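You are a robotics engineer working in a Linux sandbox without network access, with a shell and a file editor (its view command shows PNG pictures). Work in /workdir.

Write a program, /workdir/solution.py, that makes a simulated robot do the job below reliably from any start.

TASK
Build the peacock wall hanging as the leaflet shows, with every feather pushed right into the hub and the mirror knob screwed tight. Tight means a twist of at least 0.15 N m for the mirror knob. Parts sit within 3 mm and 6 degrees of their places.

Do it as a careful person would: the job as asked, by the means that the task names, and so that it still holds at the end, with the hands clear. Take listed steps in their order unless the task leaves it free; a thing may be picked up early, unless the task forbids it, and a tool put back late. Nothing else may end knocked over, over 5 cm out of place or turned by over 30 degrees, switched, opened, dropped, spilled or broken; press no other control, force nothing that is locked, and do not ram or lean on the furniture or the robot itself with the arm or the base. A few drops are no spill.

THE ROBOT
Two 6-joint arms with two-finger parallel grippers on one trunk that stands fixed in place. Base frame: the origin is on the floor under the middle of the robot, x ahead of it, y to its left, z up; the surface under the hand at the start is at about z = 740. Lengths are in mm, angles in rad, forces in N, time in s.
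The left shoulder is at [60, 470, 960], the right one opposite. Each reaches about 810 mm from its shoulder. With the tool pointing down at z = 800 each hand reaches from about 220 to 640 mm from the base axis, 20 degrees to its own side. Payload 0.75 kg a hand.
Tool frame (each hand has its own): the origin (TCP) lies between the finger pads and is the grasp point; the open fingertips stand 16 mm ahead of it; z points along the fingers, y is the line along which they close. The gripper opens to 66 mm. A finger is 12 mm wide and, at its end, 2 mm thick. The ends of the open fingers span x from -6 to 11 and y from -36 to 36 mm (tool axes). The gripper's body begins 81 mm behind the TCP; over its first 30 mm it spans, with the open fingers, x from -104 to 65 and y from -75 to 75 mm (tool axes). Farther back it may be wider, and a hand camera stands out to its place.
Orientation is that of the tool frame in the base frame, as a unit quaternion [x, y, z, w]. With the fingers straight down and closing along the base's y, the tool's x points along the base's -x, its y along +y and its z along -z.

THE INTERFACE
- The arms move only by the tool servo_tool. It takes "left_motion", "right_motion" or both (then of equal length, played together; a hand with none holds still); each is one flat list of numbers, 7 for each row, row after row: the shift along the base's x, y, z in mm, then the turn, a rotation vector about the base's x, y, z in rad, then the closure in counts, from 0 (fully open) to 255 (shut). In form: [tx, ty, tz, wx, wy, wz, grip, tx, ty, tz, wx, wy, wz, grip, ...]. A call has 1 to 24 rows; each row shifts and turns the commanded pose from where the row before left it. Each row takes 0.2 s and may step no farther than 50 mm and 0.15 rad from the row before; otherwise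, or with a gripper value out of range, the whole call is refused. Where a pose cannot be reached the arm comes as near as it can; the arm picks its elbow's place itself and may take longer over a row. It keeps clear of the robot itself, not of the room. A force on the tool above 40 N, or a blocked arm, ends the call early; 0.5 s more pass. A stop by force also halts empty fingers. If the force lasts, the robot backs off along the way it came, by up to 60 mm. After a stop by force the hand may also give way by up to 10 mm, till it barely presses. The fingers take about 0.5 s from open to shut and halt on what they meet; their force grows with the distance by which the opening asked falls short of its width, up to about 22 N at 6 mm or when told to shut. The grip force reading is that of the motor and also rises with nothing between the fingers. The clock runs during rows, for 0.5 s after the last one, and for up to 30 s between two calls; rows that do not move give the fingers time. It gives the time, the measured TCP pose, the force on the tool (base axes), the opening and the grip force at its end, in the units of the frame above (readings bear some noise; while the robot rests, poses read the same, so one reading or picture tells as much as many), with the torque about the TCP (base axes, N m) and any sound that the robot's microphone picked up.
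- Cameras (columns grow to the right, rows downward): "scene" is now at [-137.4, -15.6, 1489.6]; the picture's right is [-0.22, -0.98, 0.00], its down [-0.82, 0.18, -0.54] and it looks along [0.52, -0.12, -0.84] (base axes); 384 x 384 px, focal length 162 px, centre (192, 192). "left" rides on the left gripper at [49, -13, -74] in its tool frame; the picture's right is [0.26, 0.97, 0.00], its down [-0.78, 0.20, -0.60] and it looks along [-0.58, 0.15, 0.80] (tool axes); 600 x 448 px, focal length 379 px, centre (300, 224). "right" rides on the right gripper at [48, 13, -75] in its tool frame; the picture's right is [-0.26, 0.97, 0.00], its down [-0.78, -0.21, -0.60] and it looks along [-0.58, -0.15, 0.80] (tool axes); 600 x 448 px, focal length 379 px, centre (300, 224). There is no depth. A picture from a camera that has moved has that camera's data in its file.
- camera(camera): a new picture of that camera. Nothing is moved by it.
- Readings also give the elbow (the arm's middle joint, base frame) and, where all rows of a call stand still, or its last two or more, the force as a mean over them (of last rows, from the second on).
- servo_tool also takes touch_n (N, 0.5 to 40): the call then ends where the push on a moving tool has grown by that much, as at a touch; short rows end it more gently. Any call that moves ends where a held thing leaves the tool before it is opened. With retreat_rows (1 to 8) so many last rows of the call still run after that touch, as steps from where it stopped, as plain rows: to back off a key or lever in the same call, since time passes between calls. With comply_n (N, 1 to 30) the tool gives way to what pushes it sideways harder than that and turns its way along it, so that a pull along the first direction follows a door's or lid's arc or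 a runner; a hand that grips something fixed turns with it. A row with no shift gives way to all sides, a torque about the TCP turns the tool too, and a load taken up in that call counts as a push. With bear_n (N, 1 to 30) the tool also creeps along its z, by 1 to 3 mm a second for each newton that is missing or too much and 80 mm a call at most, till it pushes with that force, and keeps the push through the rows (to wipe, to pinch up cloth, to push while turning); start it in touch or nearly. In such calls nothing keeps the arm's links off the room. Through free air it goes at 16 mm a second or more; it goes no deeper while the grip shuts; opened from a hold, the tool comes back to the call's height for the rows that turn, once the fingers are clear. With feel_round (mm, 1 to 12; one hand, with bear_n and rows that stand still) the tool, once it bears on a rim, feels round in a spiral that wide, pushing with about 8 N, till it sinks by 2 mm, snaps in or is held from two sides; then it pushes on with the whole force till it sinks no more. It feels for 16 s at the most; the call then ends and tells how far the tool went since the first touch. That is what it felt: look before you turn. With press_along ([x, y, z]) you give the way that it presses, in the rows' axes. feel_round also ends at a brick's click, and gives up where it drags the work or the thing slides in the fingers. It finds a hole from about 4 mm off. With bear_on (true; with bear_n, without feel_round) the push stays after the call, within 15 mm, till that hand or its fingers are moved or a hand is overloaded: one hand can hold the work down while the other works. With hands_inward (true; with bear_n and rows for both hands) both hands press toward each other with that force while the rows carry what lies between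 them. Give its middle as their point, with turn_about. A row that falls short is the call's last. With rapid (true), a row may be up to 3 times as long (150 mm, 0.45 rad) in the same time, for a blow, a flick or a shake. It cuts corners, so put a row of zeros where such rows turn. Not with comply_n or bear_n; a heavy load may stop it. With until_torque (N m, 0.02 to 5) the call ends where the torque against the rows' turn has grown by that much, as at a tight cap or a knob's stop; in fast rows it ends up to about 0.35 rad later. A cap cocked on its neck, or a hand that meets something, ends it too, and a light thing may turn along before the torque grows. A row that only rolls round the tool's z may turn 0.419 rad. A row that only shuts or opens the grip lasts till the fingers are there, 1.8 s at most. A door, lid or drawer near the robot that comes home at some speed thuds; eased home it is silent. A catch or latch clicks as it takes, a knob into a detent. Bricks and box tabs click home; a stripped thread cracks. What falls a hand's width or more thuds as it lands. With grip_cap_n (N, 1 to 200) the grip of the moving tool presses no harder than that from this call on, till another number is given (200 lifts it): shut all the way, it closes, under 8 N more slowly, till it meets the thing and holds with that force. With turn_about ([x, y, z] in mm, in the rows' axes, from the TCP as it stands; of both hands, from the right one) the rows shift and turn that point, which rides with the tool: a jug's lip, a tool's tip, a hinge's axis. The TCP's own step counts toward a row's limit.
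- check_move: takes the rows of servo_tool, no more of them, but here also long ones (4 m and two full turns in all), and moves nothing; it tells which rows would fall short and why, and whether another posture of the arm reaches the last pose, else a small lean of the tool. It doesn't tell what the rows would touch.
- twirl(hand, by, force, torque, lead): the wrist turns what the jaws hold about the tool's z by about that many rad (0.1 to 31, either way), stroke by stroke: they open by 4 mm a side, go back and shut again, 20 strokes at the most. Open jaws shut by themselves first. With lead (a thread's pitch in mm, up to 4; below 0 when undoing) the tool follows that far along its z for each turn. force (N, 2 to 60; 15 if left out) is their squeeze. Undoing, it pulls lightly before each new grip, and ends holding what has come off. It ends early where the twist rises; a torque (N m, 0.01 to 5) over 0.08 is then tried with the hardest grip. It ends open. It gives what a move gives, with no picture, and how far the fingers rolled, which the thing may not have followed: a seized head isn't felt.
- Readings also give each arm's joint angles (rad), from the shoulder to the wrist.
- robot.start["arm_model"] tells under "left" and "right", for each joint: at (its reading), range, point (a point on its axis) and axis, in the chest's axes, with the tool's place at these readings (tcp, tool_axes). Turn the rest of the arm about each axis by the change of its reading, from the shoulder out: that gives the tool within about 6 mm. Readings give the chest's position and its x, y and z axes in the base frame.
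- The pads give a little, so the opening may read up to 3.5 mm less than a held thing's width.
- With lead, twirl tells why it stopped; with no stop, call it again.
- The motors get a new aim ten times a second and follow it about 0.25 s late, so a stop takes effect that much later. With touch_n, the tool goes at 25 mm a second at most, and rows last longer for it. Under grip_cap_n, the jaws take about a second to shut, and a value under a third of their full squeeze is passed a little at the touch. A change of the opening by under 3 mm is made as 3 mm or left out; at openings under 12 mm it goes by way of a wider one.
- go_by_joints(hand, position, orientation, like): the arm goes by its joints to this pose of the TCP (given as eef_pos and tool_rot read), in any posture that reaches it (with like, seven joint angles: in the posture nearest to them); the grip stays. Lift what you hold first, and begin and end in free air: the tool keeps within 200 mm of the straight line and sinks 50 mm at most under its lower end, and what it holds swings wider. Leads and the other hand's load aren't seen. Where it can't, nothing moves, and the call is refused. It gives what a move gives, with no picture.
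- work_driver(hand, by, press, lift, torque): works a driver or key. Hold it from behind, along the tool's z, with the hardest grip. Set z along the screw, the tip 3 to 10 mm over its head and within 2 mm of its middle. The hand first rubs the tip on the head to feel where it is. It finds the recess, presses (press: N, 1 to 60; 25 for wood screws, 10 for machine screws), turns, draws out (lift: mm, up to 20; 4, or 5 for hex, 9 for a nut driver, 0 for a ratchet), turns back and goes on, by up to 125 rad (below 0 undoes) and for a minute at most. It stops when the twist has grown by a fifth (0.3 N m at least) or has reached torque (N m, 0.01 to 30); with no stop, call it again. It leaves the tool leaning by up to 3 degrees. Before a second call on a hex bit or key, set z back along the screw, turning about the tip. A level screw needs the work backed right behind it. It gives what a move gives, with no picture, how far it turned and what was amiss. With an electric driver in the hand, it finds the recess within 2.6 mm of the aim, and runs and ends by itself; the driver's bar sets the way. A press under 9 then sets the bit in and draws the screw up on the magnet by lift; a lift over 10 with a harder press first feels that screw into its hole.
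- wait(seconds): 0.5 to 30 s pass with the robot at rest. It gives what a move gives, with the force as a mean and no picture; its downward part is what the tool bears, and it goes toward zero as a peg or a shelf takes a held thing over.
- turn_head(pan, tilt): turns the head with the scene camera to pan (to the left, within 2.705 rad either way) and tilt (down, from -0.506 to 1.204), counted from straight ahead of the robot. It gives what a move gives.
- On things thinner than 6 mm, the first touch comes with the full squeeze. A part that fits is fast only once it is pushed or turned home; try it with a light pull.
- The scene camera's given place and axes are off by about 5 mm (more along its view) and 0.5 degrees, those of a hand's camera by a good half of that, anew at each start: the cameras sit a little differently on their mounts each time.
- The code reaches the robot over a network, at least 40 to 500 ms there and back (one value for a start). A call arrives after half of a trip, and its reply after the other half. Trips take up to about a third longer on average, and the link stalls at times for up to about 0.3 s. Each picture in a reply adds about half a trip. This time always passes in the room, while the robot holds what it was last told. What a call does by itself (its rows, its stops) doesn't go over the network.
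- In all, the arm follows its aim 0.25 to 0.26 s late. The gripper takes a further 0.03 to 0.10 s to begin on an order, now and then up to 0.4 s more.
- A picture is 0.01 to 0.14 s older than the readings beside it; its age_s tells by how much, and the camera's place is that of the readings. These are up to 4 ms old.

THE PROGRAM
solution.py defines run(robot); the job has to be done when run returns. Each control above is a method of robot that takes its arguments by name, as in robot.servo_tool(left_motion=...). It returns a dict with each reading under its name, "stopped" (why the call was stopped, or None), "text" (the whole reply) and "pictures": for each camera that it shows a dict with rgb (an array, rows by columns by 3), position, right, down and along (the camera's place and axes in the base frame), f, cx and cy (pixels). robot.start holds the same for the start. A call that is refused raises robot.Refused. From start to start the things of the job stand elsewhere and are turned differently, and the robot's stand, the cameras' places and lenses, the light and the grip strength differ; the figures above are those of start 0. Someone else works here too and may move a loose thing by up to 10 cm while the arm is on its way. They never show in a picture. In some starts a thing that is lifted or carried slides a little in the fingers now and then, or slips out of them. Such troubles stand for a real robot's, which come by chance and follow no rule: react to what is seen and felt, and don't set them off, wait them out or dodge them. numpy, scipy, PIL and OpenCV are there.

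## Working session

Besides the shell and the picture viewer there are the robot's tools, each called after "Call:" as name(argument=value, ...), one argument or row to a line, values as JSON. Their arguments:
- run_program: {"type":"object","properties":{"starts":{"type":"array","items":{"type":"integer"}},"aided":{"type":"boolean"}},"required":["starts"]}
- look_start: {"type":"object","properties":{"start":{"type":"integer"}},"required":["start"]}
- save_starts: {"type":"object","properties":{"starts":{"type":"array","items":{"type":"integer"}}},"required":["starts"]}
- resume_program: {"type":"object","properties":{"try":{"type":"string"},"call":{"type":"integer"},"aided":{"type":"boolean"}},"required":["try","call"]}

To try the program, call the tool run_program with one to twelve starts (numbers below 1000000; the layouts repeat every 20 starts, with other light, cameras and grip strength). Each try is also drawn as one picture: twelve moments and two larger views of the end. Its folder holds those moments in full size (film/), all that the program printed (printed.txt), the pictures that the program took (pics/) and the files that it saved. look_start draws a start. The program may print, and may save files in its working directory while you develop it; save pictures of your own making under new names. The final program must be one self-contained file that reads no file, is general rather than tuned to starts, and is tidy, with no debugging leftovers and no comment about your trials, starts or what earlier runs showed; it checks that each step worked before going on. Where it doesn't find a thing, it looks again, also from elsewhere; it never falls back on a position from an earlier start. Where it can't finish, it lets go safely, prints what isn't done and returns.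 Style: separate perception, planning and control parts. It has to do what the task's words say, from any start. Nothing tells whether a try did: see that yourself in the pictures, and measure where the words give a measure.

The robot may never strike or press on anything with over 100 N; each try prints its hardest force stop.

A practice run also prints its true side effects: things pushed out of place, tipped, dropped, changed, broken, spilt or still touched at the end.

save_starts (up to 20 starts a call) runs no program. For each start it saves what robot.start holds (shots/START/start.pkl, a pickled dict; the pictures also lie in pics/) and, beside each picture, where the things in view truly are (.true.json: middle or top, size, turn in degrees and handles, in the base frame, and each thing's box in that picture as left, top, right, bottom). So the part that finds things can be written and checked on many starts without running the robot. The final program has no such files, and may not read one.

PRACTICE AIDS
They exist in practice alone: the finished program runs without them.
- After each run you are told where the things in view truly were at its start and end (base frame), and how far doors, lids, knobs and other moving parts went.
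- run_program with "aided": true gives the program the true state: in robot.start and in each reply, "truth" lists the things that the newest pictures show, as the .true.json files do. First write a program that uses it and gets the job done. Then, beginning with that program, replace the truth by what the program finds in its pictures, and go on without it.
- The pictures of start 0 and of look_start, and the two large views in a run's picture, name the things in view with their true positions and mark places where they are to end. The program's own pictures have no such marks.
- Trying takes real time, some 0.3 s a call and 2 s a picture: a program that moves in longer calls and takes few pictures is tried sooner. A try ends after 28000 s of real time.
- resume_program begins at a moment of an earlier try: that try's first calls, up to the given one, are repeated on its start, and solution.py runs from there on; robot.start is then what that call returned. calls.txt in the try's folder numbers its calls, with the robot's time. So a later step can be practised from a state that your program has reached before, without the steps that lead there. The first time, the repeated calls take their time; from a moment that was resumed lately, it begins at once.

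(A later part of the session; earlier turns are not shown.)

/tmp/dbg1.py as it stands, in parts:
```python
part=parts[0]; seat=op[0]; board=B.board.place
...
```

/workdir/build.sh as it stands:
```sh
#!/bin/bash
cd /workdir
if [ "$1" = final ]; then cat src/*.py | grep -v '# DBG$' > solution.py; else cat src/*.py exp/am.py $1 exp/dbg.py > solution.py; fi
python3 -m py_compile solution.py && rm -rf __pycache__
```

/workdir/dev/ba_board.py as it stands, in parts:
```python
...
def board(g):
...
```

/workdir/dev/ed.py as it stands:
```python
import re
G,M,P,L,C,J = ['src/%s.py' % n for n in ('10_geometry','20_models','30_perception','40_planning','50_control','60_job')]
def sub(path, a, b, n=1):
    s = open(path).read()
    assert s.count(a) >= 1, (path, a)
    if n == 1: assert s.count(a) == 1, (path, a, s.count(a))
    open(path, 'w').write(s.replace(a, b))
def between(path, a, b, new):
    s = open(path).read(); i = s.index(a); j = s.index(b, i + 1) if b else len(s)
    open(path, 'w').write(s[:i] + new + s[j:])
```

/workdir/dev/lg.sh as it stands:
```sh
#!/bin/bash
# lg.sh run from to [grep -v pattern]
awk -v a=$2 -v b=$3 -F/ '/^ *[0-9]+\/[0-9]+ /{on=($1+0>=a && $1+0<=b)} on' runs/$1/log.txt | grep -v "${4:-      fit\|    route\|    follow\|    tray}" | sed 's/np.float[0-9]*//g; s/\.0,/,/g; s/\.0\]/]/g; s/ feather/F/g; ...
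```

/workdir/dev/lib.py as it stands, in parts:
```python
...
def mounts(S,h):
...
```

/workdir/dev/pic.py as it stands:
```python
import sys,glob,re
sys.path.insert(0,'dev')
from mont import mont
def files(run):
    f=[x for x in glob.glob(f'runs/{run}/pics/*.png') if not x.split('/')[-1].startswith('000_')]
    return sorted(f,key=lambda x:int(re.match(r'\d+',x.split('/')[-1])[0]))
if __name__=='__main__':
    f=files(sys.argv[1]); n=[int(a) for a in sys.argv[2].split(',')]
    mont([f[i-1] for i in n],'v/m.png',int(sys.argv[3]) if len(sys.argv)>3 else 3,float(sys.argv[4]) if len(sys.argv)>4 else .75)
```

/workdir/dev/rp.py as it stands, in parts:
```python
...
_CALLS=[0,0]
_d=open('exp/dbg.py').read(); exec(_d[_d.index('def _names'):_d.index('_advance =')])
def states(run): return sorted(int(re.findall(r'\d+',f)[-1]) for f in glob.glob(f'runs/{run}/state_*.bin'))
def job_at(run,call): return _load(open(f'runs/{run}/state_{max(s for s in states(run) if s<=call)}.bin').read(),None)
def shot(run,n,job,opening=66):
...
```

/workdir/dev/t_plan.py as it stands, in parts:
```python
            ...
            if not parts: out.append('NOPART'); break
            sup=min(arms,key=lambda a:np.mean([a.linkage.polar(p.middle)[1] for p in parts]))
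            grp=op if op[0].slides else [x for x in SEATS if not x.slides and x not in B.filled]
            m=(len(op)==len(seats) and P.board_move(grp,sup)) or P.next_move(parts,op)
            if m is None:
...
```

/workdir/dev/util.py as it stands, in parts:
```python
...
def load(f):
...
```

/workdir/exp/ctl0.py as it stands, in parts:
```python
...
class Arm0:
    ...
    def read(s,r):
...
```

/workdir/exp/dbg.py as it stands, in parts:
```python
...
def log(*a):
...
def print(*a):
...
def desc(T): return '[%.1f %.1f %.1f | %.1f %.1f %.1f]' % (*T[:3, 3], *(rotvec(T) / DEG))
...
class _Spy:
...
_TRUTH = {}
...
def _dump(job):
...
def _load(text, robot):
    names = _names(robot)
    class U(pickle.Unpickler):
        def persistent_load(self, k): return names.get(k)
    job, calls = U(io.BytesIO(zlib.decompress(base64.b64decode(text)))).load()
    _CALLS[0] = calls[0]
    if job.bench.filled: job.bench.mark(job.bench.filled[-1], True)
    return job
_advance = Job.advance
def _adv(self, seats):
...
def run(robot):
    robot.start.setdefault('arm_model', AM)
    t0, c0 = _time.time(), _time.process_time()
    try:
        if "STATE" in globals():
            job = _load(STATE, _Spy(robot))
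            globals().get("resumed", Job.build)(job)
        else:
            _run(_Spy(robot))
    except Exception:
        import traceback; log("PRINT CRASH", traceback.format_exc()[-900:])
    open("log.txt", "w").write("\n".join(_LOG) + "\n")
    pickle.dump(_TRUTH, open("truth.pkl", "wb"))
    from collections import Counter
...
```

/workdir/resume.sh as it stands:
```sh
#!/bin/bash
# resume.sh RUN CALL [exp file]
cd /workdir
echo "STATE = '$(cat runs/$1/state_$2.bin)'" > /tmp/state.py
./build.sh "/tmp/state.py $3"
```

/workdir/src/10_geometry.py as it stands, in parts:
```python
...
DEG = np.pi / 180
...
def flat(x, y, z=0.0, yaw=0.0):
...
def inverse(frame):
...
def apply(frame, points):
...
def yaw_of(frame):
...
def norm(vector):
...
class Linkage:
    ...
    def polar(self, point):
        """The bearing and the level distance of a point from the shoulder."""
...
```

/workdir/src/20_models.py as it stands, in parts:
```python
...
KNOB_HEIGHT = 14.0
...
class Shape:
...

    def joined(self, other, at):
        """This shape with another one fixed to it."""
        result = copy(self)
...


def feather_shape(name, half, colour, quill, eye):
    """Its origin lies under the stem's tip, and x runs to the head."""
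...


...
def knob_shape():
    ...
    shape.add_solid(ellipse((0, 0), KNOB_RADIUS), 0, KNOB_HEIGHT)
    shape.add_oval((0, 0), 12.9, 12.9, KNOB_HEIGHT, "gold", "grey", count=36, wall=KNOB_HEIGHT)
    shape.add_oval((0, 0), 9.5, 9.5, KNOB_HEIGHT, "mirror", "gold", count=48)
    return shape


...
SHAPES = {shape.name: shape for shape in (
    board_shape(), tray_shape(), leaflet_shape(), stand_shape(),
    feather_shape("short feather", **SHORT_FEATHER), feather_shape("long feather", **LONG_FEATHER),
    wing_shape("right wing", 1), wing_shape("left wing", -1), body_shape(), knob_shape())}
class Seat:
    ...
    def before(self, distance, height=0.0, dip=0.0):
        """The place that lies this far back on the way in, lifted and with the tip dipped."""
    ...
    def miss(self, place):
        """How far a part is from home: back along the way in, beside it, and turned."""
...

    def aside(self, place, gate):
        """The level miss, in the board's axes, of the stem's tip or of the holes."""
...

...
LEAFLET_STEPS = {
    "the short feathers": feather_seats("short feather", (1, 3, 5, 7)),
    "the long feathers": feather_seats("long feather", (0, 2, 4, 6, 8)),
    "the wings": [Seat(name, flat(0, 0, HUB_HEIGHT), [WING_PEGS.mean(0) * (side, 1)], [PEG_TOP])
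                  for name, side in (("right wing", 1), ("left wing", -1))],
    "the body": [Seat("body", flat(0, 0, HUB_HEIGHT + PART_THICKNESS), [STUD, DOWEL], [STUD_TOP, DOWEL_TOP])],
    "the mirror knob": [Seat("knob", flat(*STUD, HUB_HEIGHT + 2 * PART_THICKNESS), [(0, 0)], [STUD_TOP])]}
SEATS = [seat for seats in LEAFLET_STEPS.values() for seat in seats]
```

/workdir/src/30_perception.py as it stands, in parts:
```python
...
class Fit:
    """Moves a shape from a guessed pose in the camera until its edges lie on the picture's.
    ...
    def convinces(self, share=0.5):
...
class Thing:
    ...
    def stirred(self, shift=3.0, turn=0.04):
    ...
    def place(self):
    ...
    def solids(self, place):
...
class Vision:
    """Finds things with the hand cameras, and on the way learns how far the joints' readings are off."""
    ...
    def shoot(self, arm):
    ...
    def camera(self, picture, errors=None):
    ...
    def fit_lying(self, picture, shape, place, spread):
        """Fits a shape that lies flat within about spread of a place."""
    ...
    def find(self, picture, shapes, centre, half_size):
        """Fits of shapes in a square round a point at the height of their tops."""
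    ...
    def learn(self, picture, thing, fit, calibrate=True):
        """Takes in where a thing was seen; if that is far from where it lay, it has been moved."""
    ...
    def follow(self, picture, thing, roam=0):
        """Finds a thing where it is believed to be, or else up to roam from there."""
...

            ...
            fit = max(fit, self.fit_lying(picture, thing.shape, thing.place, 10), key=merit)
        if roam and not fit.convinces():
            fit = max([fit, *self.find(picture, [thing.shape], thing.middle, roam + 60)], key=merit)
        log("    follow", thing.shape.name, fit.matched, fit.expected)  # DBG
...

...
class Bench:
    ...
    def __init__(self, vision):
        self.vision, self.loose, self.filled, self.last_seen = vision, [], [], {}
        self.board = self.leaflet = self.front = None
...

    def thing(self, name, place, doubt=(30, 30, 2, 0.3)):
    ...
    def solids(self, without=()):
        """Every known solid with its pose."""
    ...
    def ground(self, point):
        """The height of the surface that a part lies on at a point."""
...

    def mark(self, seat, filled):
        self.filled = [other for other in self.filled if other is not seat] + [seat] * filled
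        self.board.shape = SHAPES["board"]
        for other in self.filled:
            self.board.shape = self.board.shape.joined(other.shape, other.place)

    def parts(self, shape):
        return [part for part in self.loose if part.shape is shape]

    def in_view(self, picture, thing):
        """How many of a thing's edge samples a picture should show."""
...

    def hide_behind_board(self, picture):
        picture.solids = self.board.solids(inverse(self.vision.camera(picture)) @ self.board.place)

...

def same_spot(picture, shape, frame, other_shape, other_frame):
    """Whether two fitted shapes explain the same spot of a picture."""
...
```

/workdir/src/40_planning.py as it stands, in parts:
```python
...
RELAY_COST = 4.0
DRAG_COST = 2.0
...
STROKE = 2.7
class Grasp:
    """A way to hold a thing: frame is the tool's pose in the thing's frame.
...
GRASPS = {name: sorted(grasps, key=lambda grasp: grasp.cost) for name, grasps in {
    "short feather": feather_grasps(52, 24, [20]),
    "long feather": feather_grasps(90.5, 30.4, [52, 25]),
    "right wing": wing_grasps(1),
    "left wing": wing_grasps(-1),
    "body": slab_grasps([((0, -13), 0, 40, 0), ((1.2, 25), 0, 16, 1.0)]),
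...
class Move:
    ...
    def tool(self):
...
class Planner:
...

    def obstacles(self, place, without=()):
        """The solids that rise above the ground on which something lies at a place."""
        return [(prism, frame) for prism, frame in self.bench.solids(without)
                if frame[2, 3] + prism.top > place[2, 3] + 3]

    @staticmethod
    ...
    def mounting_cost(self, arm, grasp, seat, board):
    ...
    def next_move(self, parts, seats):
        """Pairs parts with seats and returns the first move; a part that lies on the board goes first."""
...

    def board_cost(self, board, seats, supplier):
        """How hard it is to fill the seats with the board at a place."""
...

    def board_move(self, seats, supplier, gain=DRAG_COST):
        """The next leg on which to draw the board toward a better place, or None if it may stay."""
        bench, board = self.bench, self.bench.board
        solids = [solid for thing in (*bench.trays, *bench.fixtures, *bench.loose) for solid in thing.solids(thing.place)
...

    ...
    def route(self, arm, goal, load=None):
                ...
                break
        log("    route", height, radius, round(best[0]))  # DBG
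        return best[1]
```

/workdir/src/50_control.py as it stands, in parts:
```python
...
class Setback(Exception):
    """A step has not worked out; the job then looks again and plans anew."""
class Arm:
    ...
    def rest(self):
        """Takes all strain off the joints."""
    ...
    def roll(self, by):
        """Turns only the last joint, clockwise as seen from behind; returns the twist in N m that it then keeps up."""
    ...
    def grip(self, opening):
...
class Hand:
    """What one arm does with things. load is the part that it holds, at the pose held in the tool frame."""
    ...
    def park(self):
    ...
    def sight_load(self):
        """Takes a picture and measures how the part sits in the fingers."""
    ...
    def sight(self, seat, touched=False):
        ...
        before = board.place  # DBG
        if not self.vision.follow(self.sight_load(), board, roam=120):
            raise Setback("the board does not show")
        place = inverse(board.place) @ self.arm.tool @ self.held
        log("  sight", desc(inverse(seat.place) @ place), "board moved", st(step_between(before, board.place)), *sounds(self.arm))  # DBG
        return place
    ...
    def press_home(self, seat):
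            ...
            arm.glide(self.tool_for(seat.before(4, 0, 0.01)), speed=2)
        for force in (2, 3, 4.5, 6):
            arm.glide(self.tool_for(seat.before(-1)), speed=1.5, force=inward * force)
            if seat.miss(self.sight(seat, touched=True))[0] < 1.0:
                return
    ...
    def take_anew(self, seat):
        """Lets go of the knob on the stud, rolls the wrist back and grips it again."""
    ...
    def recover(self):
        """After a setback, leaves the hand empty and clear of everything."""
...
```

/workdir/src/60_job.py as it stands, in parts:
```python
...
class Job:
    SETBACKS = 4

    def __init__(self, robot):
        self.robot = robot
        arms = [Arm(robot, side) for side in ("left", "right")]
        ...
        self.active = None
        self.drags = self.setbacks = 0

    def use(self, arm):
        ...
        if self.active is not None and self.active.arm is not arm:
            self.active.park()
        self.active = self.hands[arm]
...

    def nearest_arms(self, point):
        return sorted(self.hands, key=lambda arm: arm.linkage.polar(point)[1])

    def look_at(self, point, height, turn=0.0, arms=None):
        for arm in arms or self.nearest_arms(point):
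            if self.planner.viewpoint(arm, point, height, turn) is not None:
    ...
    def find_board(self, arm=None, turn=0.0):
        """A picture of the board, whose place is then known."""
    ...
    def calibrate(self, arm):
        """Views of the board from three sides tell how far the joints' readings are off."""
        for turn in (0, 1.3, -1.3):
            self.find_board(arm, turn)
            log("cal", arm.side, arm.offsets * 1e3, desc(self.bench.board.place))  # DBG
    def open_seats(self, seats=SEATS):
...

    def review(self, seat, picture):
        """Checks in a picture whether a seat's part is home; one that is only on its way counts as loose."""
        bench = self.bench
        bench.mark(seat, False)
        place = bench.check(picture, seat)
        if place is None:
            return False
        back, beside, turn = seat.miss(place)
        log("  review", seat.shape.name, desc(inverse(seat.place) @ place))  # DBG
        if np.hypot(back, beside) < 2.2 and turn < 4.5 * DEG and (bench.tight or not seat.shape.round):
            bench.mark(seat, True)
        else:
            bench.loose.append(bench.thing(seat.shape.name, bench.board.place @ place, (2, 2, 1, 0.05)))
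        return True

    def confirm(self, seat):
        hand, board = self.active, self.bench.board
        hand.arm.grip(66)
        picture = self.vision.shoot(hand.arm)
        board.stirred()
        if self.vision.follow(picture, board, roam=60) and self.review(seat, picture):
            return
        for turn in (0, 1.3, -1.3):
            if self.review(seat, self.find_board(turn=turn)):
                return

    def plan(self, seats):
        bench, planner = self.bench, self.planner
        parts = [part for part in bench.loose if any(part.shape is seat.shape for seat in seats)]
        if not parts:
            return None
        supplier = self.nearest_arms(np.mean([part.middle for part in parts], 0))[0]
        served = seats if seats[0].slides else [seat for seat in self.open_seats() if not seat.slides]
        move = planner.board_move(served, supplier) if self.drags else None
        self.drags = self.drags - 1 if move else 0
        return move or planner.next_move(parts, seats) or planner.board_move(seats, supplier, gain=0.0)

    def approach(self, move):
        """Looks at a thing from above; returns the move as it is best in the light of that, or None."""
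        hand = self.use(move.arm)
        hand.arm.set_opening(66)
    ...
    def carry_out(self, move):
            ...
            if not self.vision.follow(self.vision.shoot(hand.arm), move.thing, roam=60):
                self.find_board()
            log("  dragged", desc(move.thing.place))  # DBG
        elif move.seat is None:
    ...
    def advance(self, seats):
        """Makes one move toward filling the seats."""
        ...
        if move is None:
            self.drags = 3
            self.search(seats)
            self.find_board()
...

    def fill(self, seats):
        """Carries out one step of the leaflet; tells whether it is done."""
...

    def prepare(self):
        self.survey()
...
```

```bash
cd /workdir && for r in 0 9; do grep -v "follow\|in hand\|route\|check\|fit" runs/022_start$r/log.txt | grep -B3 "review.*feather" | grep "sight\|review" | sed 's/ feather/F/; s/board moved/B/; s/  */ /g' | cut -c1-110 | awk '/sight/{a=b;b=c;c=$0} /review/{print b; print c; print $0}' | head -27; echo; done
```

```text
 69/026 sight [11.7 0.1 -0.7 | 0.2 -2.4 0.6] B [-0.2 -0.2 -0.0 | 0.0 0.0 -0.1]
 72/027 sight [-1.2 -0.3 -0.7 | 0.5 -0.4 1.6] B [0.6 -0.4 -0.0 | 0.0 0.0 0.1]
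 77/028 review shortF [-0.7 -0.4 -0.8 | 0.0 0.0 1.7]
 94/034 sight [10.9 -0.6 -0.0 | 0.1 -2.4 0.6] B [0.4 0.1 -0.0 | 0.0 0.0 -0.2]
 97/035 sight [-0.4 -0.4 0.5 | 0.2 0.5 0.6] B [-0.3 -1.8 0.0 | 0.0 0.0 0.0]
 102/036 review shortF [-0.4 -0.4 -0.4 | -0.0 0.0 0.5]
 119/042 sight [11.4 -1.2 0.2 | -0.2 -2.8 1.3] B [-0.5 -1.7 0.0 | 0.0 0.0 -1.2]
 122/043 sight [-0.2 -0.5 0.5 | -0.1 0.0 -0.7] B [1.7 0.6 -0.0 | 0.0 0.0 0.8]
 127/044 review shortF [-0.1 -0.3 0.4 | 0.0 -0.0 -1.0]
 143/050 sight [10.5 -0.4 -1.0 | -0.2 -2.6 -0.2] B [0.6 -0.1 0.0 | 0.0 0.0 0.1]
 146/051 sight [-1.3 0.1 -0.4 | 0.1 0.5 0.8] B [-1.5 -0.9 0.0 | 0.0 0.0 -0.4]
 151/052 review shortF [0.8 -0.1 -1.0 | 0.0 0.0 1.0]
 195/064 sight [12.5 -0.4 -0.7 | -0.1 -2.4 -0.0] B [0.1 -0.6 -0.0 | 0.0 0.0 0.1]
 198/065 sight [-1.5 0.0 -0.5 | 0.0 -0.8 0.3] B [0.2 -0.9 0.0 | 0.0 0.0 0.0]
 203/066 review longF [-1.2 0.2 -0.9 | 0.0 -0.0 -0.3]
 219/072 sight [11.1 -0.1 -0.2 | -0.1 -2.5 0.9] B [-1.0 -0.4 0.0 | 0.0 0.0 -0.4]
 222/073 sight [-1.5 -0.7 -0.4 | 0.0 -0.9 0.1] B [1.7 -0.9 0.0 | 0.0 0.0 0.2]
 227/074 review longF [-0.3 -0.2 0.1 | 0.0 -0.0 0.1]
 242/080 sight [11.9 -0.4 -0.7 | 0.2 -2.5 0.4] B [-0.9 -0.0 0.0 | 0.0 0.0 -0.1]
 245/081 sight [-1.5 -0.6 -1.1 | 0.3 -1.6 0.1] B [1.2 0.1 0.0 | 0.0 0.0 0.6]
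 250/082 review longF [0.2 -0.2 -0.6 | 0.0 -0.0 -0.1]
 266/088 sight [14.5 -0.9 -0.3 | -0.0 -3.0 0.3] B [-0.4 -0.6 0.0 | 0.0 0.0 -0.1]
 269/089 sight [-1.7 0.0 -0.4 | -0.1 -0.0 -0.1] B [-0.6 0.0 -0.0 | 0.0 0.0 -0.3]
 274/090 review longF [-1.0 -0.6 -0.4 | 0.0 -0.0 0.3]

 59/022 sight [12.5 -0.5 0.4 | 0.1 -2.3 0.2] B [0.2 -0.0 0.0 | 0.0 0.0 -0.3]
 62/023 sight [-0.0 -0.7 0.8 | 0.0 -0.4 1.1] B [2.6 1.9 -0.0 | 0.0 0.0 -0.4]
 67/024 review shortF [-0.3 -0.1 -0.4 | -0.0 0.0 1.1]
 82/030 sight [11.8 0.1 0.2 | 0.0 -2.1 -0.3] B [0.2 -0.0 -0.0 | 0.0 0.0 0.3]
 85/031 sight [-0.2 -0.1 0.8 | 0.1 -0.4 0.4] B [0.8 1.4 -0.0 | 0.0 0.0 -0.0]
 90/032 review shortF [-0.2 -0.5 0.1 | 0.0 -0.0 1.4]
 105/038 sight [15.8 0.9 -0.9 | -0.6 -2.5 -0.1] B [-0.4 0.1 -0.0 | 0.0 0.0 0.2]
 108/039 sight [-0.7 -0.5 -0.0 | 0.2 -1.3 0.7] B [0.2 2.1 -0.0 | 0.0 0.0 0.2]
 113/040 review shortF [-0.5 -0.5 -0.7 | 0.0 0.0 0.2]
 146/050 sight [11.3 -0.2 -1.0 | 0.6 -2.9 -0.2] B [-0.2 0.3 0.0 | 0.0 0.0 -0.0]
 149/051 sight [-1.2 -0.1 -0.3 | 0.6 0.8 0.9] B [-1.7 2.0 0.0 | 0.0 0.0 0.5]
 154/052 review shortF [-0.5 -0.1 -0.7 | -0.0 0.0 0.7]
 219/071 sight [11.5 0.6 0.6 | 0.2 -2.5 0.1] B [-0.2 0.4 -0.0 | 0.0 0.0 -0.0]
 222/072 sight [-1.4 -0.3 0.2 | -0.1 0.3 0.1] B [-0.9 2.4 0.0 | 0.0 0.0 0.0]
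 227/073 review longF [-0.3 0.2 -0.4 | -0.0 -0.0 -1.0]
 242/079 sight [10.3 0.1 0.1 | 0.0 -1.8 0.3] B [-0.5 -0.2 0.0 | 0.0 0.0 -0.2]
 245/080 sight [-4.8 -0.0 -0.8 | 0.3 -1.0 0.3] B [-0.9 -0.7 0.1 | 0.0 0.0 0.2]
 250/081 review longF [-0.7 -0.4 -0.6 | 0.0 -0.0 -0.0]
 265/087 sight [12.0 -0.1 0.3 | 0.3 -2.8 -0.2] B [0.0 -0.3 0.0 | 0.0 0.0 0.2]
 268/088 sight [0.6 0.2 1.4 | 0.2 -0.1 0.8] B [0.9 1.3 0.0 | 0.0 0.0 -1.0]
 273/089 review longF [0.5 0.0 1.1 | 0.0 -0.1 0.7]
 300/098 sight [12.0 -0.0 0.3 | 0.2 -3.0 0.4] B [0.2 -0.3 0.0 | 0.0 0.0 -0.2]
 303/099 sight [-1.5 -0.6 -0.1 | -0.3 -0.2 -0.1] B [0.4 0.4 0.0 | 0.0 0.0 -0.2]
 308/100 review longF [-0.4 -0.5 -0.2 | 0.0 -0.0 0.1]
 325/106 sight [10.8 0.1 0.4 | 0.6 -2.4 -0.0] B [0.3 0.3 0.0 | 0.0 0.0 -0.1]
 328/107 sight [-1.3 -0.6 -0.1 | 0.1 -0.4 0.1] B [-0.4 0.6 0.1 | 0.0 0.0 0.1]
 333/108 review longF [-0.3 -0.5 -0.3 | 0.0 -0.0 -0.1]
```

```bash
cd /workdir && python3 - <<'EOF'
exec(open('dev/ed.py').read())
sub(M, "12.9, 12.9, KNOB_HEIGHT", "13.2, 13.2, KNOB_HEIGHT")
sub(M, "9.5, 9.5, KNOB_HEIGHT", "8.85, 8.85, KNOB_HEIGHT")
EOF
cat > /tmp/t.py <<'EOF'
exec(open('dev/rp.py').read())
run=sys.argv[1]
L=open(f'runs/{run}/log.txt').read().split('\n')
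for l in L:
    if 'MOVE' in l and 'board' in l: print(l[:60])
    if 'review' in l or 'dragged' in l or ('PRINT Setback: the board' in l and int(l.split('/')[0])<350):
        call,n=map(int,l.split()[0].split('/'))
        job=job_at(run,call); p=shot(run,n,job); V,B=job.vision,job.bench
        full=B.board.shape; B.board.shape=copy(full); B.board.shape.edges=SHAPES['board'].edges; B.board.stirred(5,.05)
        f=max([V.fit_lying(p,B.board.shape,B.board.place,s) for s in (5,12)]+V.find(p,[B.board.shape],B.board.middle,120),key=lambda f:f.matched)
        V.learn(p,B.board,f); out=[]
        for i,s in enumerate(SEATS[:9]):
            g=max([V.fit_lying(p,s.shape,B.board.place@s.place@flat(10,0,0,a*DEG)@flat(-10,0),4) for a in (-3,0,3)],key=lambda f:f.matched)
            d=inverse(B.board.place@s.place)@V.camera(p)@g.frame
            out.append('%4.1f/%4.1f'%(d[0,3],yaw_of(d)/DEG) if g.convinces(.6) and g.matched>45 else '    -    ')
        print('%3d %3d/%3d'%(call,f.matched,f.expected),' '.join(out))
EOF
python3 /tmp/t.py 022_start0
```

```text
  38/017 MOVE right board [419.4 -120.0 751.3 | 0.0 0.0 8.5]
 52 240/259     -         -         -         -         -         -         -         -         -    
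 77 231/257     -         -     -1.0/ 0.7     -         -         -         -         -         -    
102 248/283     -     -0.8/-0.2 -0.5/ 1.7     -         -         -         -         -         -    
127 221/256     -         -     -0.5/ 4.1 -0.6/-1.7     -         -         -         -         -    
151 264/310  0.5/ 0.6 -0.6/ 0.7  0.2/ 1.4  1.6/-0.8     -         -         -         -         -    
 151/052 MOVE right board [360.4 -126.9 750.7 | 0.0 0.0 8.6]
165 231/257     -      0.8/-0.1     -         -         -         -         -         -         -    
 165/055 MOVE right board [372.0 -101.0 750.8 | 0.0 0.0 8.6]
178 209/243  3.1/ 1.0  1.3/-0.3     -         -         -         -         -         -         -    
203 250/291  2.4/ 0.9  0.9/-0.1  0.3/ 1.0     -         -         -      0.1/-0.2     -         -    
227 244/289  2.7/ 0.6  1.1/-0.5 -0.2/ 0.9 -0.6/-1.0     -         -     -0.3/-0.4 -0.3/ 0.0     -    
250 270/324  2.1/ 1.0  1.6/-0.5  0.1/ 1.0 -1.1/ 1.8     -         -         -     -0.6/ 0.0 -0.1/-0.1
274 234/282  0.8/ 1.1 -0.1/-0.1     -         -         -     -1.1/ 0.3 -1.1/-0.2     -         -    
 274/090 MOVE right board [378.2 -88.5 750.9 | 0.0 0.0 8.9] 
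296 221/332     -      0.2/ 5.1 -0.3/ 0.9  1.3/-2.5     -         -     -0.3/ 1.0  0.3/-2.3  3.7/-3.6
343 163/319 -0.4/-0.9     -         -         -         -         -         -         -         -    
```

```bash
cd /workdir && python3 - <<'EOF'
exec(open('dev/ed.py').read())
between(M, "    def joined(self", "def feather_shape", '''    def joined(self, other, at, firmly):
        """This shape with another one on it, whose edges count only if it sits there firmly."""
        result = copy(self)
        edges = other.edges[:None if firmly else 0].copy()
        edges["point"], edges["tangent"] = apply(at, edges["point"]), edges["tangent"] @ at[:3, :3].T
        result.edges = np.r_[self.edges, edges]
        result.patches = self.patches + [(colour, apply(at, outline)) for colour, outline in other.patches]
        result.solids = self.solids + [(prism, at @ frame) for prism, frame in other.solids]
        return result


''')
s = open(M).read()
s += '''

@cache
def board_with(seats):
    shape = SHAPES["board"]
    for seat in seats:
        shape = shape.joined(seat.shape, seat.place, firmly=not seat.slides)
    return shape


'''
open(M, 'w').write(s.replace("for seat in seats]\n\n\n\n@cache", "for seat in seats]\n\n\n@cache"))
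sub(M, '''    def aside(self, place, gate):''', '''    def error(self, place):
        """How far a part is from its place in mm, a turn of 2 degrees counting as 1 mm."""
        back, _, turn = self.miss(place)
        middle = apply(place, self.shape.middle) - apply(self.place, self.shape.middle)
        way = self.place[:3, :3] @ self.entry
        return max(np.hypot(max(back + 0.5 * self.slides, 0), norm(middle - (middle @ way) * way)), turn / DEG / 2)

    def aside(self, place, gate):''')

between(P, "    def mark(self, seat, filled):", "    def parts(self", '''    def mark(self, seat, filled):
        self.filled = tuple(other for other in SEATS if (filled if other is seat else other in self.filled))
        self.board.shape = board_with(self.filled)

''')
sub(P, "self.vision, self.loose, self.filled, self.last_seen = vision, [], [], {}", "self.vision, self.loose, self.filled, self.last_seen = vision, [], (), {}")
between(P, "    def hide_behind_board(self", "def same_spot", '''    def hide_behind_board(self, picture, without=None):
        frame = inverse(self.vision.camera(picture)) @ self.board.place
        shape = board_with(tuple(seat for seat in self.filled if seat is not without))
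        picture.solids = [(prism, frame @ at) for prism, at in shape.solids]
        return frame

    def check(self, picture, seat):
        """The pose of the part at a seat in the board's frame, or None if it does not show well there."""
        board = self.hide_behind_board(picture, seat)
        doubt = (4, 4, 0.15, 0.002, 0.002, 0.1) if seat.slides else (0.6, 0.6, 4, 0.03, 0.03, 0.03)
        fits = [Fit(picture, seat.shape, board @ seat.before(back), doubt) for back in (0, 5, 10, 15)]
        fit, picture.solids = max(fits, key=lambda fit: fit.matched), []
        log("    check", seat.shape.name, fit.matched, fit.expected, len(seat.shape.edges))  # DBG
        return inverse(board) @ fit.frame if fit.convinces() and fit.matched > 0.3 * len(seat.shape.edges) else None


''')
sub(P, """        if roam and not fit.convinces():
""", """        if roam and not fit.convinces(0.6):
""")

sub(L, """    def obstacles(self, place, without=()):
        \"\"\"The solids that rise above the ground on which something lies at a place.\"\"\"
        return [(prism, frame) for prism, frame in self.bench.solids(without)
                if frame[2, 3] + prism.top > place[2, 3] + 3]
""", """    def obstacles(self, place, without=()):
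        \"\"\"The solids that rise above the ground on which something lies at a place.\"\"\"
        level = max(place[2, 3], self.bench.ground(place[:3, 3]) - 2)
        return [(prism, frame) for prism, frame in self.bench.solids(without) if frame[2, 3] + prism.top > level + 3]
""")
between(L, "    def board_cost(self", "        bench, board = self.bench, self.bench.board", '''    def board_cost(self, board, seats):
        """How hard it is to fill the seats with the board at a place."""
        total = 0.0
        for seat in seats:
            supply = [part.middle for part in self.bench.parts(seat.shape)] or [board[:3, 3]]
            supplier, best = self.nearest_arms(np.mean(supply, 0))[0], 6 * RELAY_COST
            for grasp, arm in product(GRASPS[seat.shape.name], self.arms):
                cost = grasp.cost + RELAY_COST * (arm is not supplier)
                if cost < best:
                    best = min(best, cost + self.mounting_cost(arm, grasp, seat, board))
            total += best
        return total

    def board_move(self, seats, gain=DRAG_COST):
        """The next leg on which to draw the board toward a better place, or None if it may stay."""
''')
sub(L, "seats, supplier)", "seats)", 2)
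sub(L, '''    def obstacles(self''', '''    def nearest_arms(self, point):
        return sorted(self.arms, key=lambda arm: arm.linkage.polar(point)[1])

    def obstacles(self''')

between(J, "    def nearest_arms", "    def look_at", "")
sub(J, "self.nearest_arms(point)", "self.planner.nearest_arms(point)")
between(J, "    def review(self", "    def approach(", '''    def review(self, seat, picture):
        """Tells whether a picture shows a seat's part; if that is not home, it counts as loose again."""
        bench = self.bench
        place = bench.check(picture, seat)
        if place is None:
            return False
        log("  review", SEATS.index(seat), seat.shape.name, desc(inverse(seat.place) @ place), "error %.1f" % seat.error(place))  # DBG
        allowed = min(self.TOLERANCE + 0.4 * self.refits[seat], 3.0)
        bench.mark(seat, seat.error(place) < allowed and (bench.tight or not seat.shape.round))
        if seat not in bench.filled:
            log("RETRY refit", seat.shape.name)  # DBG
            self.refits[seat] += 1
            bench.loose.append(bench.thing(seat.shape.name, bench.board.place @ place, (2, 2, 1, 0.05)))
        return True

    def inspect(self, seats, picture=None):
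        """Looks at seats, from other sides if need be; one whose part does not show counts as open."""
        board, unseen, views = self.bench.board, list(seats), Counter()
        while unseen:
            board.stirred()
            if picture and self.vision.follow(picture, board, roam=100):
                unseen = [seat for seat in unseen if not self.review(seat, picture)]
            if unseen and views[unseen[0]] == len(self.SIDES):
                self.bench.mark(unseen.pop(0), False)
            if unseen:
                spot = apply(board.place @ unseen[0].place, unseen[0].shape.middle)
                picture = self.look_at((spot + board.place[:3, 3]) / 2, 140, self.SIDES[views[unseen[0]]])
                views[unseen[0]] += 1

    def confirm(self, seat):
        self.active.arm.grip(66)
        self.inspect([seat], self.vision.shoot(self.active.arm))

    def plan(self, seats):
        """The board is drawn into reach while it is bare, for feathers shake loose on the way."""
        bench, planner = self.bench, self.planner
        parts = [part for part in bench.loose if any(part.shape is seat.shape for seat in seats)]
        if not parts:
            return None
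        move = planner.board_move(SEATS) if self.drags and not bench.filled else None
        self.drags = self.drags - 1 if move else 0
        return move or planner.next_move(parts, seats) or planner.board_move(seats, gain=0.0)

''')
sub(J, "            self.drags = 3\n", "")
sub(J, "        self.drags = self.setbacks = 0\n", "        self.drags, self.setbacks, self.refits = 8, 0, Counter()\n")
sub(J, "    SETBACKS = 4\n", "    SETBACKS = 4\n    TOLERANCE = 2.0\n    SIDES = (0.0, 1.3, -1.3)\n")
sub(J, "for turn in (0, 1.3, -1.3):\n            self.find_board(arm", "for turn in self.SIDES:\n            self.find_board(arm")
between(J, "    def fill(self", "    def prepare(", '''    def fill(self, step):
        """Carries out one step of the leaflet, and puts right what shifts meanwhile; tells whether all is well."""
        seats = [seat for seat in SEATS if seat in step or seat.slides and SEATS.index(seat) < SEATS.index(step[0])]
        for _ in range(20 + 6 * len(step)):
            try:
                if not self.open_seats(seats):
                    self.inspect(seats)
                if not self.open_seats(seats) or self.setbacks > self.SETBACKS:
                    break
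                self.advance(next(filter(None, map(self.open_seats, LEAFLET_STEPS.values()))))
            except Setback as setback:
                print("Setback:", setback)
                self.setbacks += 1
                self.active.recover()
        return not self.open_seats(seats)

''')
sub(J, "        self.find_board()\n        self.active.park()", "        self.active.park()")

sub(C, "        for force in (2, 3, 4.5, 6):", "        for force in (2, 3, 4.5, 6) if seat.slides else (2, 5):")
sub(C, "[0] < 1.0:", "[0] < (0.7 if seat.slides else 2.5):")
sub(C, """        if not self.vision.follow(self.sight_load(), board, roam=120):
            raise Setback("the board does not show")
        place = inverse(board.place) @ self.arm.tool @ self.held
""", """        picture = self.sight_load()
        if not self.vision.follow(picture, board, roam=120) and self.bench.in_view(picture, board) > 60:
            raise Setback("the board does not show")
        place = inverse(board.place) @ self.arm.tool @ self.held
""")
sub(L, 'round(best[0]))', '"%.0f" % best[0])')
s=open('dev/t_plan.py').read()
s=s.replace("sup=min(arms,key=lambda a:np.mean([a.linkage.polar(p.middle)[1] for p in parts]))","").replace("(len(op)==len(seats) and P.board_move(grp,sup))","(not B.filled and P.board_move(SEATS))").replace("op,sup","op")
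open('dev/t_plan.py','w').write(s)
s=open('exp/dbg.py').read()
s=s.replace("_advance = Job.advance", '''_SHOTS = {}
_shoot = Vision.shoot
def _sh(self, arm):
    p = _shoot(self, arm); job = _JOB[0]; b = job.bench; h = job.hands[arm]
    _SHOTS[_CALLS[1]] = dict(call=_CALLS[0], side=arm.side, joints=p.joints, opening=arm.opening, camera=self.camera(p), mount=self.mounts[arm], offsets=arm.offsets,
        board=b.board and b.board.place, filled=[SEATS.index(s) for s in b.filled], load=h.load and h.load.shape.name, held=h.held, loose=[(t.shape.name, t.place) for t in b.loose])
    return p
Vision.shoot = _sh
_JOB = [None]
_init = Job.__init__
def _in(self, robot): _JOB[0] = self; _init(self, robot)
Job.__init__ = _in
_advance = Job.advance''').replace('''job = _load(STATE, _Spy(robot))''','''job = _JOB[0] = _load(STATE, _Spy(robot))''').replace('''    pickle.dump(_TRUTH, open("truth.pkl", "wb"))''','''    pickle.dump((_TRUTH, _SHOTS), open("truth.pkl", "wb"))''').replace("if job.bench.filled: job.bench.mark(job.bench.filled[-1], True)","job.bench.mark(None, False)")
open('exp/dbg.py','w').write(s)
sub('dev/rp.py', "_d.index('_advance =')", "_d.index('_SHOTS = {}')")
EOF
./build.sh && timeout 570 python3 dev/t_plan.py "range(20)" 2>&1 | sed 's/RELAY(\([lr]\) w\([0-9]*\) t\([0-9]*\)[^)]*)/R\1\2:\3/g; s/[lr]-\?[0-9]*\/[01]\.[0-9]/./g' | cut -c1-230
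```

```text
0 Dr[-40, 40] . . . . | . . . Rl30:21 . Dr[-20, -40] Rl7:20 . | . . | . | . | 10s
1 Dr[-40, -40] . . . . | . Rl30:0 . Rl30:0 . Rl30:0 . Rl7:0 . | . . | . | . | 6s
2 Dl[-20, -30] Dl[-20, -40] . . Rr24:0 . Rr24:0 . | . . . l20/3.1 Dl[0, 53] Dl[0, 50] . | . . | . | Rr27:0 . | 12s
3 Dr[-50, -20] Dr[-30, -20] Dr[-20, 0] . . . . | . . . . Rl30:0 r20/3.6 | . . | . | . | 10s
4 Dr[-40, 20] . . . Rr24:0 . | . . . Rl30:10 . Rl30:20 r20/3.3 | . . | . | . | 10s
5 Dl[-40, -20] Dl[-40, -20] . Rr24:0 . Rr24:0 . Rr24:0 . | . . . . . | . . | . | . | 6s
6 Dl[-50, -10] Dl[-40, -20] . . Rr24:0 . Rr24:0 . | . . . . Rl7:24 . | Rr40:5 . Rr40:0 . | Rr40:0 . | Rr27:0 . | 8s
7 Dl[-40, -33] Dr[-40, -30] Dr[-40, -40] . . . . | . Rl30:0 . Rl30:0 . Rl30:0 . Rl7:26 . | . r0/2.2 | . | . | 11s
8 Dl[-30, -10] Dl[-20, 0] . . . Rr24:0 . | . . . l20/3.1 l20/3.1 | . r-19/2.4 | . | Rr27:0 . | 4s
9 Dr[-40, -20] . . . . | . . Rl30:10 . Rl30:10 . Rl7:10 . | . . | . | . | 17s
10 Dl[-30, -20] Dr[-40, -40] . . . . | . . Rl30:0 . Rl30:0 . Rl30:12 . | . . | . | . | 17s
11 Dl[-47, 7] Dl[-50, 0] Dl[-40, 20] . . Rr24:0 . Rr24:0 . | . . . . . | . . | . | . | 7s
12 Dr[-40, -13] Dr[-40, -10] Dr[-40, -20] . . . . | Rl30:0 . Rl30:0 . Rl30:0 . Rl30:0 . Rl30:31 r20/3.1 | . . | . | NOPART | 7s
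13 . . . . | Rl30:0 . Rl30:0 . Rl30:0 . Rl30:0 . Rl30:0 . | . . | . | . | 4s
14 Dr[-10, 30] Dr[-20, 20] . . Rr24:0 . Rr24:0 . | . . . . . | . . | . | . | 5s
15 Dl[-47, -7] Dl[-50, 10] Dl[-40, -20] . . r20/3.3 Rr24:0 . | . . . . Rl7:12 . | . . | . | . | 7s
16 Dl[-40, -20] Dl[-40, -20] Dl[-40, -20] . . . Rr24:0 . | . . . l20/3.1 Rl30:12 . | r-12/2.0 Rr40:10 . | . | NOPART | 11s
17 Dl[-40, -10] Dl[-40, -20] . . Rr24:0 . Rr24:0 . | . . . . l10/3.3 | . . | . | . | 5s
18 Dr[-40, 13] Dl[-40, 10] Dl[-40, 0] . . r20/3.1 Rr24:0 . | . . . l20/3.1 Rl7:24 . | . . | . | . | 4s
19 Dr[-40, 7] Dr[-40, 10] Dr[-40, 0] . . . r20/3.1 | . . . . Rl30:30 r20/3.1 | . r0/2.8 | . | NOPART | 7s
```

```bash
cd /workdir && cat > exp/m.py <<'EOF'
def resumed(job):
    job.refits = Counter(); Hand.KNOB_TWIST = 0.9
    job.advance(SEATS[12:])
EOF
ls runs/022_start3 | grep state_49; ./resume.sh 022_start3 492 exp/m.py
```

```text
state_492.bin
state_495.bin
state_498.bin
```

Call:
resume_program(
  try="022_start3",
  call=492,
  aided=true,
)

```text
start 3: the program ran to its end; ended at 987 s after 58 calls; force stops 0; side effects: none; picture: runs/023_start3/film.png
truly, at the start (base frame, mm): peacock board middle [481.0, 7.0, 766.0], turned 5.0 degrees; long feather middle [369.0, 314.0, 750.0], turned -82.0 degrees; short feather middle [400.0, -266.0, 750.0], turned 0.0 degrees; long feather middle [427.0, 322.0, 750.0], turned -82.0 degrees; short feather middle [400.0, -322.0, 750.0], turned 0.0 degrees; long feather middle [484.0, 330.0, 750.0], turned -82.0 degrees; short feather middle [400.0, -378.0, 750.0], turned 0.0 degrees; long feather middle [542.0, 338.0, 750.0], turned -82.0 degrees; short feather middle [400.0, -434.0, 750.0], turned 0.0 degrees; long feather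 middle [599.0, 346.0, 750.0], turned -82.0 degrees; peacock wing middle [487.0, -268.0, 750.0], turned -176.0 degrees; peacock wing middle [599.0, -303.0, 750.0], turned -90.0 degrees; peacock body middle [577.0, -417.0, 750.0], turned -90.0 degrees; mirror knob middle [474.0, -416.0, 752.0], turned -90.0 degrees; long feather tray middle [484.0, 330.0, 746.0], turned -82.0 degrees; peacock piece tray middle [500.0, -350.0, 746.0], turned -90.0 degrees
truly, at the end (base frame, mm): peacock board middle [376.0, 51.0, 766.0], turned 5.0 degrees; long feather middle [317.0, 68.0, 755.0], turned 136.0 degrees; short feather middle [433.0, 42.0, 755.0], turned 33.0 degrees; long feather middle [430.0, 76.0, 755.0], turned 53.0 degrees; short feather middle [397.0, 69.0, 755.0], turned 73.0 degrees; long feather middle [463.0, 27.0, 755.0], turned 13.0 degrees; short feather middle [322.0, 33.0, 755.0], turned 156.0 degrees; long feather middle [372.0, 95.0, 755.0], turned 95.0 degrees; short feather middle [352.0, 66.0, 755.0], turned 115.0 degrees; long feather middle [295.0, 13.0, 755.0], turned 175.0 degrees; peacock wing middle [351.0, -13.0, 770.0], turned 5.0 degrees; peacock wing middle [413.0, -7.0, 770.0], turned 5.0 degrees; peacock body middle [380.0, 21.0, 780.0], turned 4.0 degrees; mirror knob middle [381.0, -6.0, 796.0], turned -146.0 degrees; peacock piece tray middle [500.0, -350.0, 746.0], turned -90.0 degrees; long feather tray middle [484.0, 330.0, 746.0], turned -82.0 degrees
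 543/009 PRINT Setback: stopped in row 4 (right hand): the held thing left the tool; the commanded pose is now the measured one
{'enter knob': 1, 'refit knob': 1} moves 1 [550, 11] real 192 cpu 2
```

```bash
cd /workdir && dev/lg.sh 023_start3 0 999 "route\|tray\|fit [lsrb]\|^left\|^right_[ejt]\|^chest\|^head\|^time" 140 | head -75
```

```text
 492/000 MOVE right knob [472.5 -413.4 743.0 | 0.0 0.0 -0] w27 lean(0 -0) cost 0.0 seat 12
 495/001 fit knob 0.9 63 76 [474.9 -413.7 745.0 | 0.0 0.1 0]
 495/001 observe [('knob', [475, -414, 759], 0)]
 497/002 follow knob 61 80
 499/002 down [-0.1 -0.9 -1.6 | 0.1 0.1 0] 45
 500/002 grip 26.0 27
 502/003 in hand 50 67 [-0.1 0.9 -0.2 | 0.1 -1.6 0] 26.0
 504/004 in hand 53 67 [0.3 -0.0 -0.4 | 0.1 0.2 0] 26.0
 504/004 follow board 222 309
 504/004 sight [-1.6 2.2 34.8 | -0.5 1.4 23.7] board moved [-0.2 -0.5 -0.0 | 0.0 0.0 0.1]
 506/005 in hand 53 67 [-0.0 -0.1 0.0 | 0.2 -0.1 0] 26.0
 506/005 follow board 208 307
 506/005 sight [-0.9 -3.3 11.1 | -0.6 2.1 23.2] board moved [-0.4 -0.1 -0.0 | 0.0 0.0 0]
 508/006 in hand 55 67 [-0.4 -0.0 -0.2 | 0.2 0.3 0] 25.8
 508/006 follow board 225 326
 508/006 sight [0.1 0.3 6.4 | 0.0 1.6 23.3] board moved [-1.4 -1.3 -0.0 | 0.0 0.0 0]
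 508/006 RETRY enter knob
 510/007 in hand 56 67 [0.1 -0.0 -0.0 | 0.0 0.2 0] 25.8
 510/007 follow board 245 326
 510/007 sight [1.3 1.8 14.6 | 0.5 1.0 23.9] board moved [-1.4 -1.0 -0.0 | 0.0 0.0 -0.5]
 512/008 in hand 53 66 [-0.2 -0.0 0.1 | -0.0 -0.5 -0] 25.6
 512/008 follow board 225 325
 512/008 sight [0.1 0.3 6.3 | 0.4 1.6 24.2] board moved [-0.4 -0.4 -0.0 | 0.0 0.0 -0.1]
 514/008 roll -2.25 twist 0.210 [ 32. -18. 35.] [0.3, 0.4, 15.7] 25.6 [377.8 -1.5 801.0 | 179.5 10.8 -0.5]
 515/008 roll -1.82 twist 0.178 [ -4. -11. 30.] [4.5, 5.6, 17.5] 24.4 [375.5 0.5 801.2 | -177.8 27.5 0.3]
 516/008 roll -1.38 twist 0.143 [-23. 20. 32.] [6, 8.3, 15] 24.4 [376.6 2.0 801.0 | -167.4 64.7 -0]
 517/008 roll -0.95 twist 0.130 [-29. 16. 35.] [10.2, 13.2, 13.9] 24.4 [378.0 2.6 801.1 | -149.5 98.6 -0.5]
 518/008 roll -0.52 twist 0.112 [ 13. -30. 19.] [2.2, 2.9, 13.4] 24.4 [379.7 1.8 801.0 | -124.9 128.4 -0.4]
 519/008 roll -0.09 twist 0.109 [ 7. -28. 17.] [4, 5, 12.5] 24.4 [381.1 0.8 801.5 | -94.3 152.1 -0.1]
 520/008 roll 0.35 twist -0.051 [ 14. -15. 9.] [4.1, 4.6, 13.1] 24.4 [382.3 -0.9 800.8 | -58.8 169.4 -0.1]
 521/008 roll 0.77 twist 0.042 [-8. 8. 24.] [9.1, 8.9, 15.3] 24.4 [382.3 -2.5 800.7 | -21.7 178.2 -0.4]
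 522/008 roll 1.20 twist 0.167 [17. -3. 33.] [6.2, 4.9, 16.1] 24.4 [382.2 -3.9 800.9 | 16.3 178.9 -0.7]
 523/008 roll 1.62 twist 0.212 [ 0. -10. 24.] [6, 6.2, 16.5] 24.4 [381.0 -4.5 801.2 | 54.1 171.6 -1.1]
 524/008 roll 2.05 twist 0.198 [ 20. -22. 34.] [2, -1.4, 18.7] 24.4 [380.3 -5.0 801.1 | 89.6 156.0 -1.2]
 525/008 roll 2.48 twist 0.278 [ 32. -29. 32.] [-3.8, -6.2, 17.6] 24.4 [379.3 -5.3 800.9 | 120.5 133.5 -1.7]
 530/009 follow board 285 433
 530/009 check knob 61 80 84
 530/009 knob [-0.3 0.1 5.7 | -0.6 1.0 -0] board moved [-1.5 -3.2 -0.0 | 0.0 0.0 -0.2]
 534/009 roll -2.25 twist 0.216 [-33. -19. 27.] [-0.4, 0.5, 20.4] 26.0 [374.4 -4.5 801.0 | -179.5 -11.5 0.2]
 535/009 roll -1.83 twist 0.261 [ -6. -18. 38.] [-1.1, -1.8, 19.3] 26.0 [375.1 -3.4 801.1 | -177.8 26.7 -0]
 536/009 roll -1.39 twist 0.216 [-16. 9. 34.] [5.3, 6.2, 20.3] 25.8 [376.9 -3.2 801.1 | -167.7 64.1 -0.5]
 537/009 roll -0.96 twist 0.191 [-8. 6. 39.] [4.1, 2.4, 19] 24.4 [379.1 -6.1 801.0 | -150.0 98.8 -0.6]
 538/009 roll -0.52 twist 0.072 [-10. -2. 17.] [1.5, 0.1, 19] 24.4 [378.2 -7.0 801.0 | -125.2 129.3 -0.6]
 539/009 roll -0.09 twist -0.053 [ 9. -2. 15.] [-1.1, -2.9, 19.9] 24.4 [377.1 -6.9 801.0 | 94.2 -153.3 0.5]
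 540/009 roll 0.34 twist -0.055 [14. 4. 12.] [1, -1.9, 20.6] 24.4 [376.1 -6.2 800.9 | 59.5 -169.6 0.8]
 541/009 roll 0.76 twist 0.211 [ 1. 20. 42.] [3.4, 2.8, 23.5] 24.4 [374.5 -5.5 800.9 | 23.4 -178.1 0.8]
 542/009 roll 1.20 twist 0.038 [-11. 4. 16.] [2.4, 3.4, 23.3] 22.6 [370.4 -2.7 800.7 | -15.4 -179.1 0.8]
 543/009 STOP time: 974.1
right_ft_force: [3.9, 6.3, 0.8]
right_wrist_torque: [-0.15, 0.01, 0.05]
right_gripper_width: 20.0
right_gripper_force: 1.5
right joints allow a turn about the tool's z of: [1.396, -4.538]
stopped in row 4 (right hand): the held thing left the tool; the commanded pose is now the measured one
 543/009 PRINT Setback: stopped in row 4 (right hand): the held thing left the tool; the commanded pose is now the measured one
 547/010 follow board 326 490
 547/010 check knob 65 82 84
 547/010 review 12 knob [0.1 -0.3 4.3 | -0.6 -0.5 -0] error 4.3
 547/010 RETRY refit knob
 550/011 fit knob 0.4 16 37 [500.1 38.5 741.2 | 0.0 -0.0 0]
 550/011 fit knob 0.38 13 33 [252.9 17.3 740.8 | 0.0 -0.0 0]
 550/011 fit knob 0.41 13 47 [364.7 134.9 740.8 | -0.0 -0.0 0]
 550/011 fit knob 0.47 15 83 [450.9 110.3 740.5 | -0.0 0.0 0]
 550/011 fit knob 0.38 22 83 [396.6 -28.0 747.8 | -0.0 0.0 -0]
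 550/011 fit knob 0.34 14 82 [406.6 42.8 740.8 | 0.0 0.0 0]
 550/011 follow knob 66 82
 550/011 observe []
```

```bash
cd /workdir && cat > exp/m.py <<'EOF'
def rl(arm, by):
    t = arm.roll(by)
    return "%.2f/%.2f/%.1f/%.0f" % (t, arm.reply[arm.side + "_wrist_torque"][2], arm.opening, arm.tool[2, 3])
def knob_truth():
    t = _TRUTH.get(_CALLS[1], []); t = t["things"] if isinstance(t, dict) else t
    return [(x["name"][-5:], x["centre"], x["yaw"]) for x in t if "knob" in x["name"] or "board" in x["name"]]
def screw(self, seat):
    arm = self.arm
    for k in range(9):
        arm.rest(); out = []; p0 = arm.tool[:3, 3]
        while arm.joints[5] * arm.linkage.sense < STROKE - 0.3:
            out.append(rl(arm, 0.86))
        log("stroke", k, *out, arm.tool[:3, 3] - p0)
        self.take_anew(seat); arm.grip(15)
        log("truth", knob_truth()); _dump(_JOB[0])
        if k == 5: raise SystemError
Hand.screw = screw
def resumed(job):
    job.refits = Counter()
    g = Grasp((2.3, 0), 27, 0, height=4); GRASPS["knob"][0].frame = g.frame
    job.advance(SEATS[12:])
EOF
./resume.sh 022_start3 492 exp/m.py
```

```text
(no output)
```

Call:
resume_program(
  try="022_start3",
  call=492,
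  aided=true,
)

```text
start 3: the program ran to its end; ended at 1110 s after 106 calls; force stops 0; side effects: pc knob is still touched; picture: runs/024_start3/film.png
truly, at the start (base frame, mm): peacock board middle [481.0, 7.0, 766.0], turned 5.0 degrees; long feather middle [369.0, 314.0, 750.0], turned -82.0 degrees; short feather middle [400.0, -266.0, 750.0], turned 0.0 degrees; long feather middle [427.0, 322.0, 750.0], turned -82.0 degrees; short feather middle [400.0, -322.0, 750.0], turned 0.0 degrees; long feather middle [484.0, 330.0, 750.0], turned -82.0 degrees; short feather middle [400.0, -378.0, 750.0], turned 0.0 degrees; long feather middle [542.0, 338.0, 750.0], turned -82.0 degrees; short feather middle [400.0, -434.0, 750.0], turned 0.0 degrees; long feather middle [599.0, 346.0, 750.0], turned -82.0 degrees; peacock wing middle [487.0, -268.0, 750.0], turned -176.0 degrees; peacock wing middle [599.0, -303.0, 750.0], turned -90.0 degrees; peacock body middle [577.0, -417.0, 750.0], turned -90.0 degrees; mirror knob middle [474.0, -416.0, 752.0], turned -90.0 degrees; long feather tray middle [484.0, 330.0, 746.0], turned -82.0 degrees; peacock piece tray middle [500.0, -350.0, 746.0], turned -90.0 degrees
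truly, at the end (base frame, mm): peacock board middle [377.0, 53.0, 766.0], turned -11.0 degrees; long feather middle [325.0, 85.0, 755.0], turned 120.0 degrees; short feather middle [320.0, 51.0, 755.0], turned 138.0 degrees; long feather middle [385.0, 96.0, 755.0], turned 79.0 degrees; short feather middle [358.0, 73.0, 755.0], turned 98.0 degrees; long feather middle [288.0, 39.0, 755.0], turned 160.0 degrees; peacock wing middle [335.0, -1.0, 770.0], turned -11.0 degrees; peacock wing middle [396.0, -14.0, 770.0], turned -11.0 degrees; peacock body middle [372.0, 23.0, 780.0], turned -10.0 degrees; mirror knob middle [366.0, -3.0, 793.0], turned -17.0 degrees; long feather tray middle [484.0, 330.0, 746.0], turned -82.0 degrees; peacock piece tray middle [500.0, -350.0, 746.0], turned -90.0 degrees; peacock leaflet middle [814.0, 56.0, 873.0], turned -84.0 degrees
 598/012 PRINT CRASH Traceback (most recent call last):
  File "solution.py", line 2141, in run
    globals().get("resumed", Job.build)(job)
    ~~~~~~~~~~~~~~~~~~~~~~~~~~~~~~~~~~~^^^^^
  File "solution.py", line 2069, in resumed
    job.advance(SEATS[12:])
    ~~~~~~~~~~~^^^^^^^^^^^^
  File "solution.py", line 2132, in _adv
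    _dump(self); _advance(self, seats)
                 ~~~~~~~~^^^^^^^^^^^^^
  File "solution.py", line 1993, in advance
    self.carry_out(move)
    ~~~~~~~~~~~~~~^^^^^^
  File "solution.py", line 1978, in carry_out
    hand.mount(move.seat)
    ~~~~~~~~~~^^^^^^^^^^^
  File "solution.py", line 1729, in mount
    self.screw(seat)
    ~~~~~~~~~~^^^^^^
  File "solution.py", line 2064, in screw
    if k == 5: raise SystemError
               ^^^^^^^^^^^^^^^^^
SystemError

{} moves 1 [598, 12] real 441 cpu 3
```

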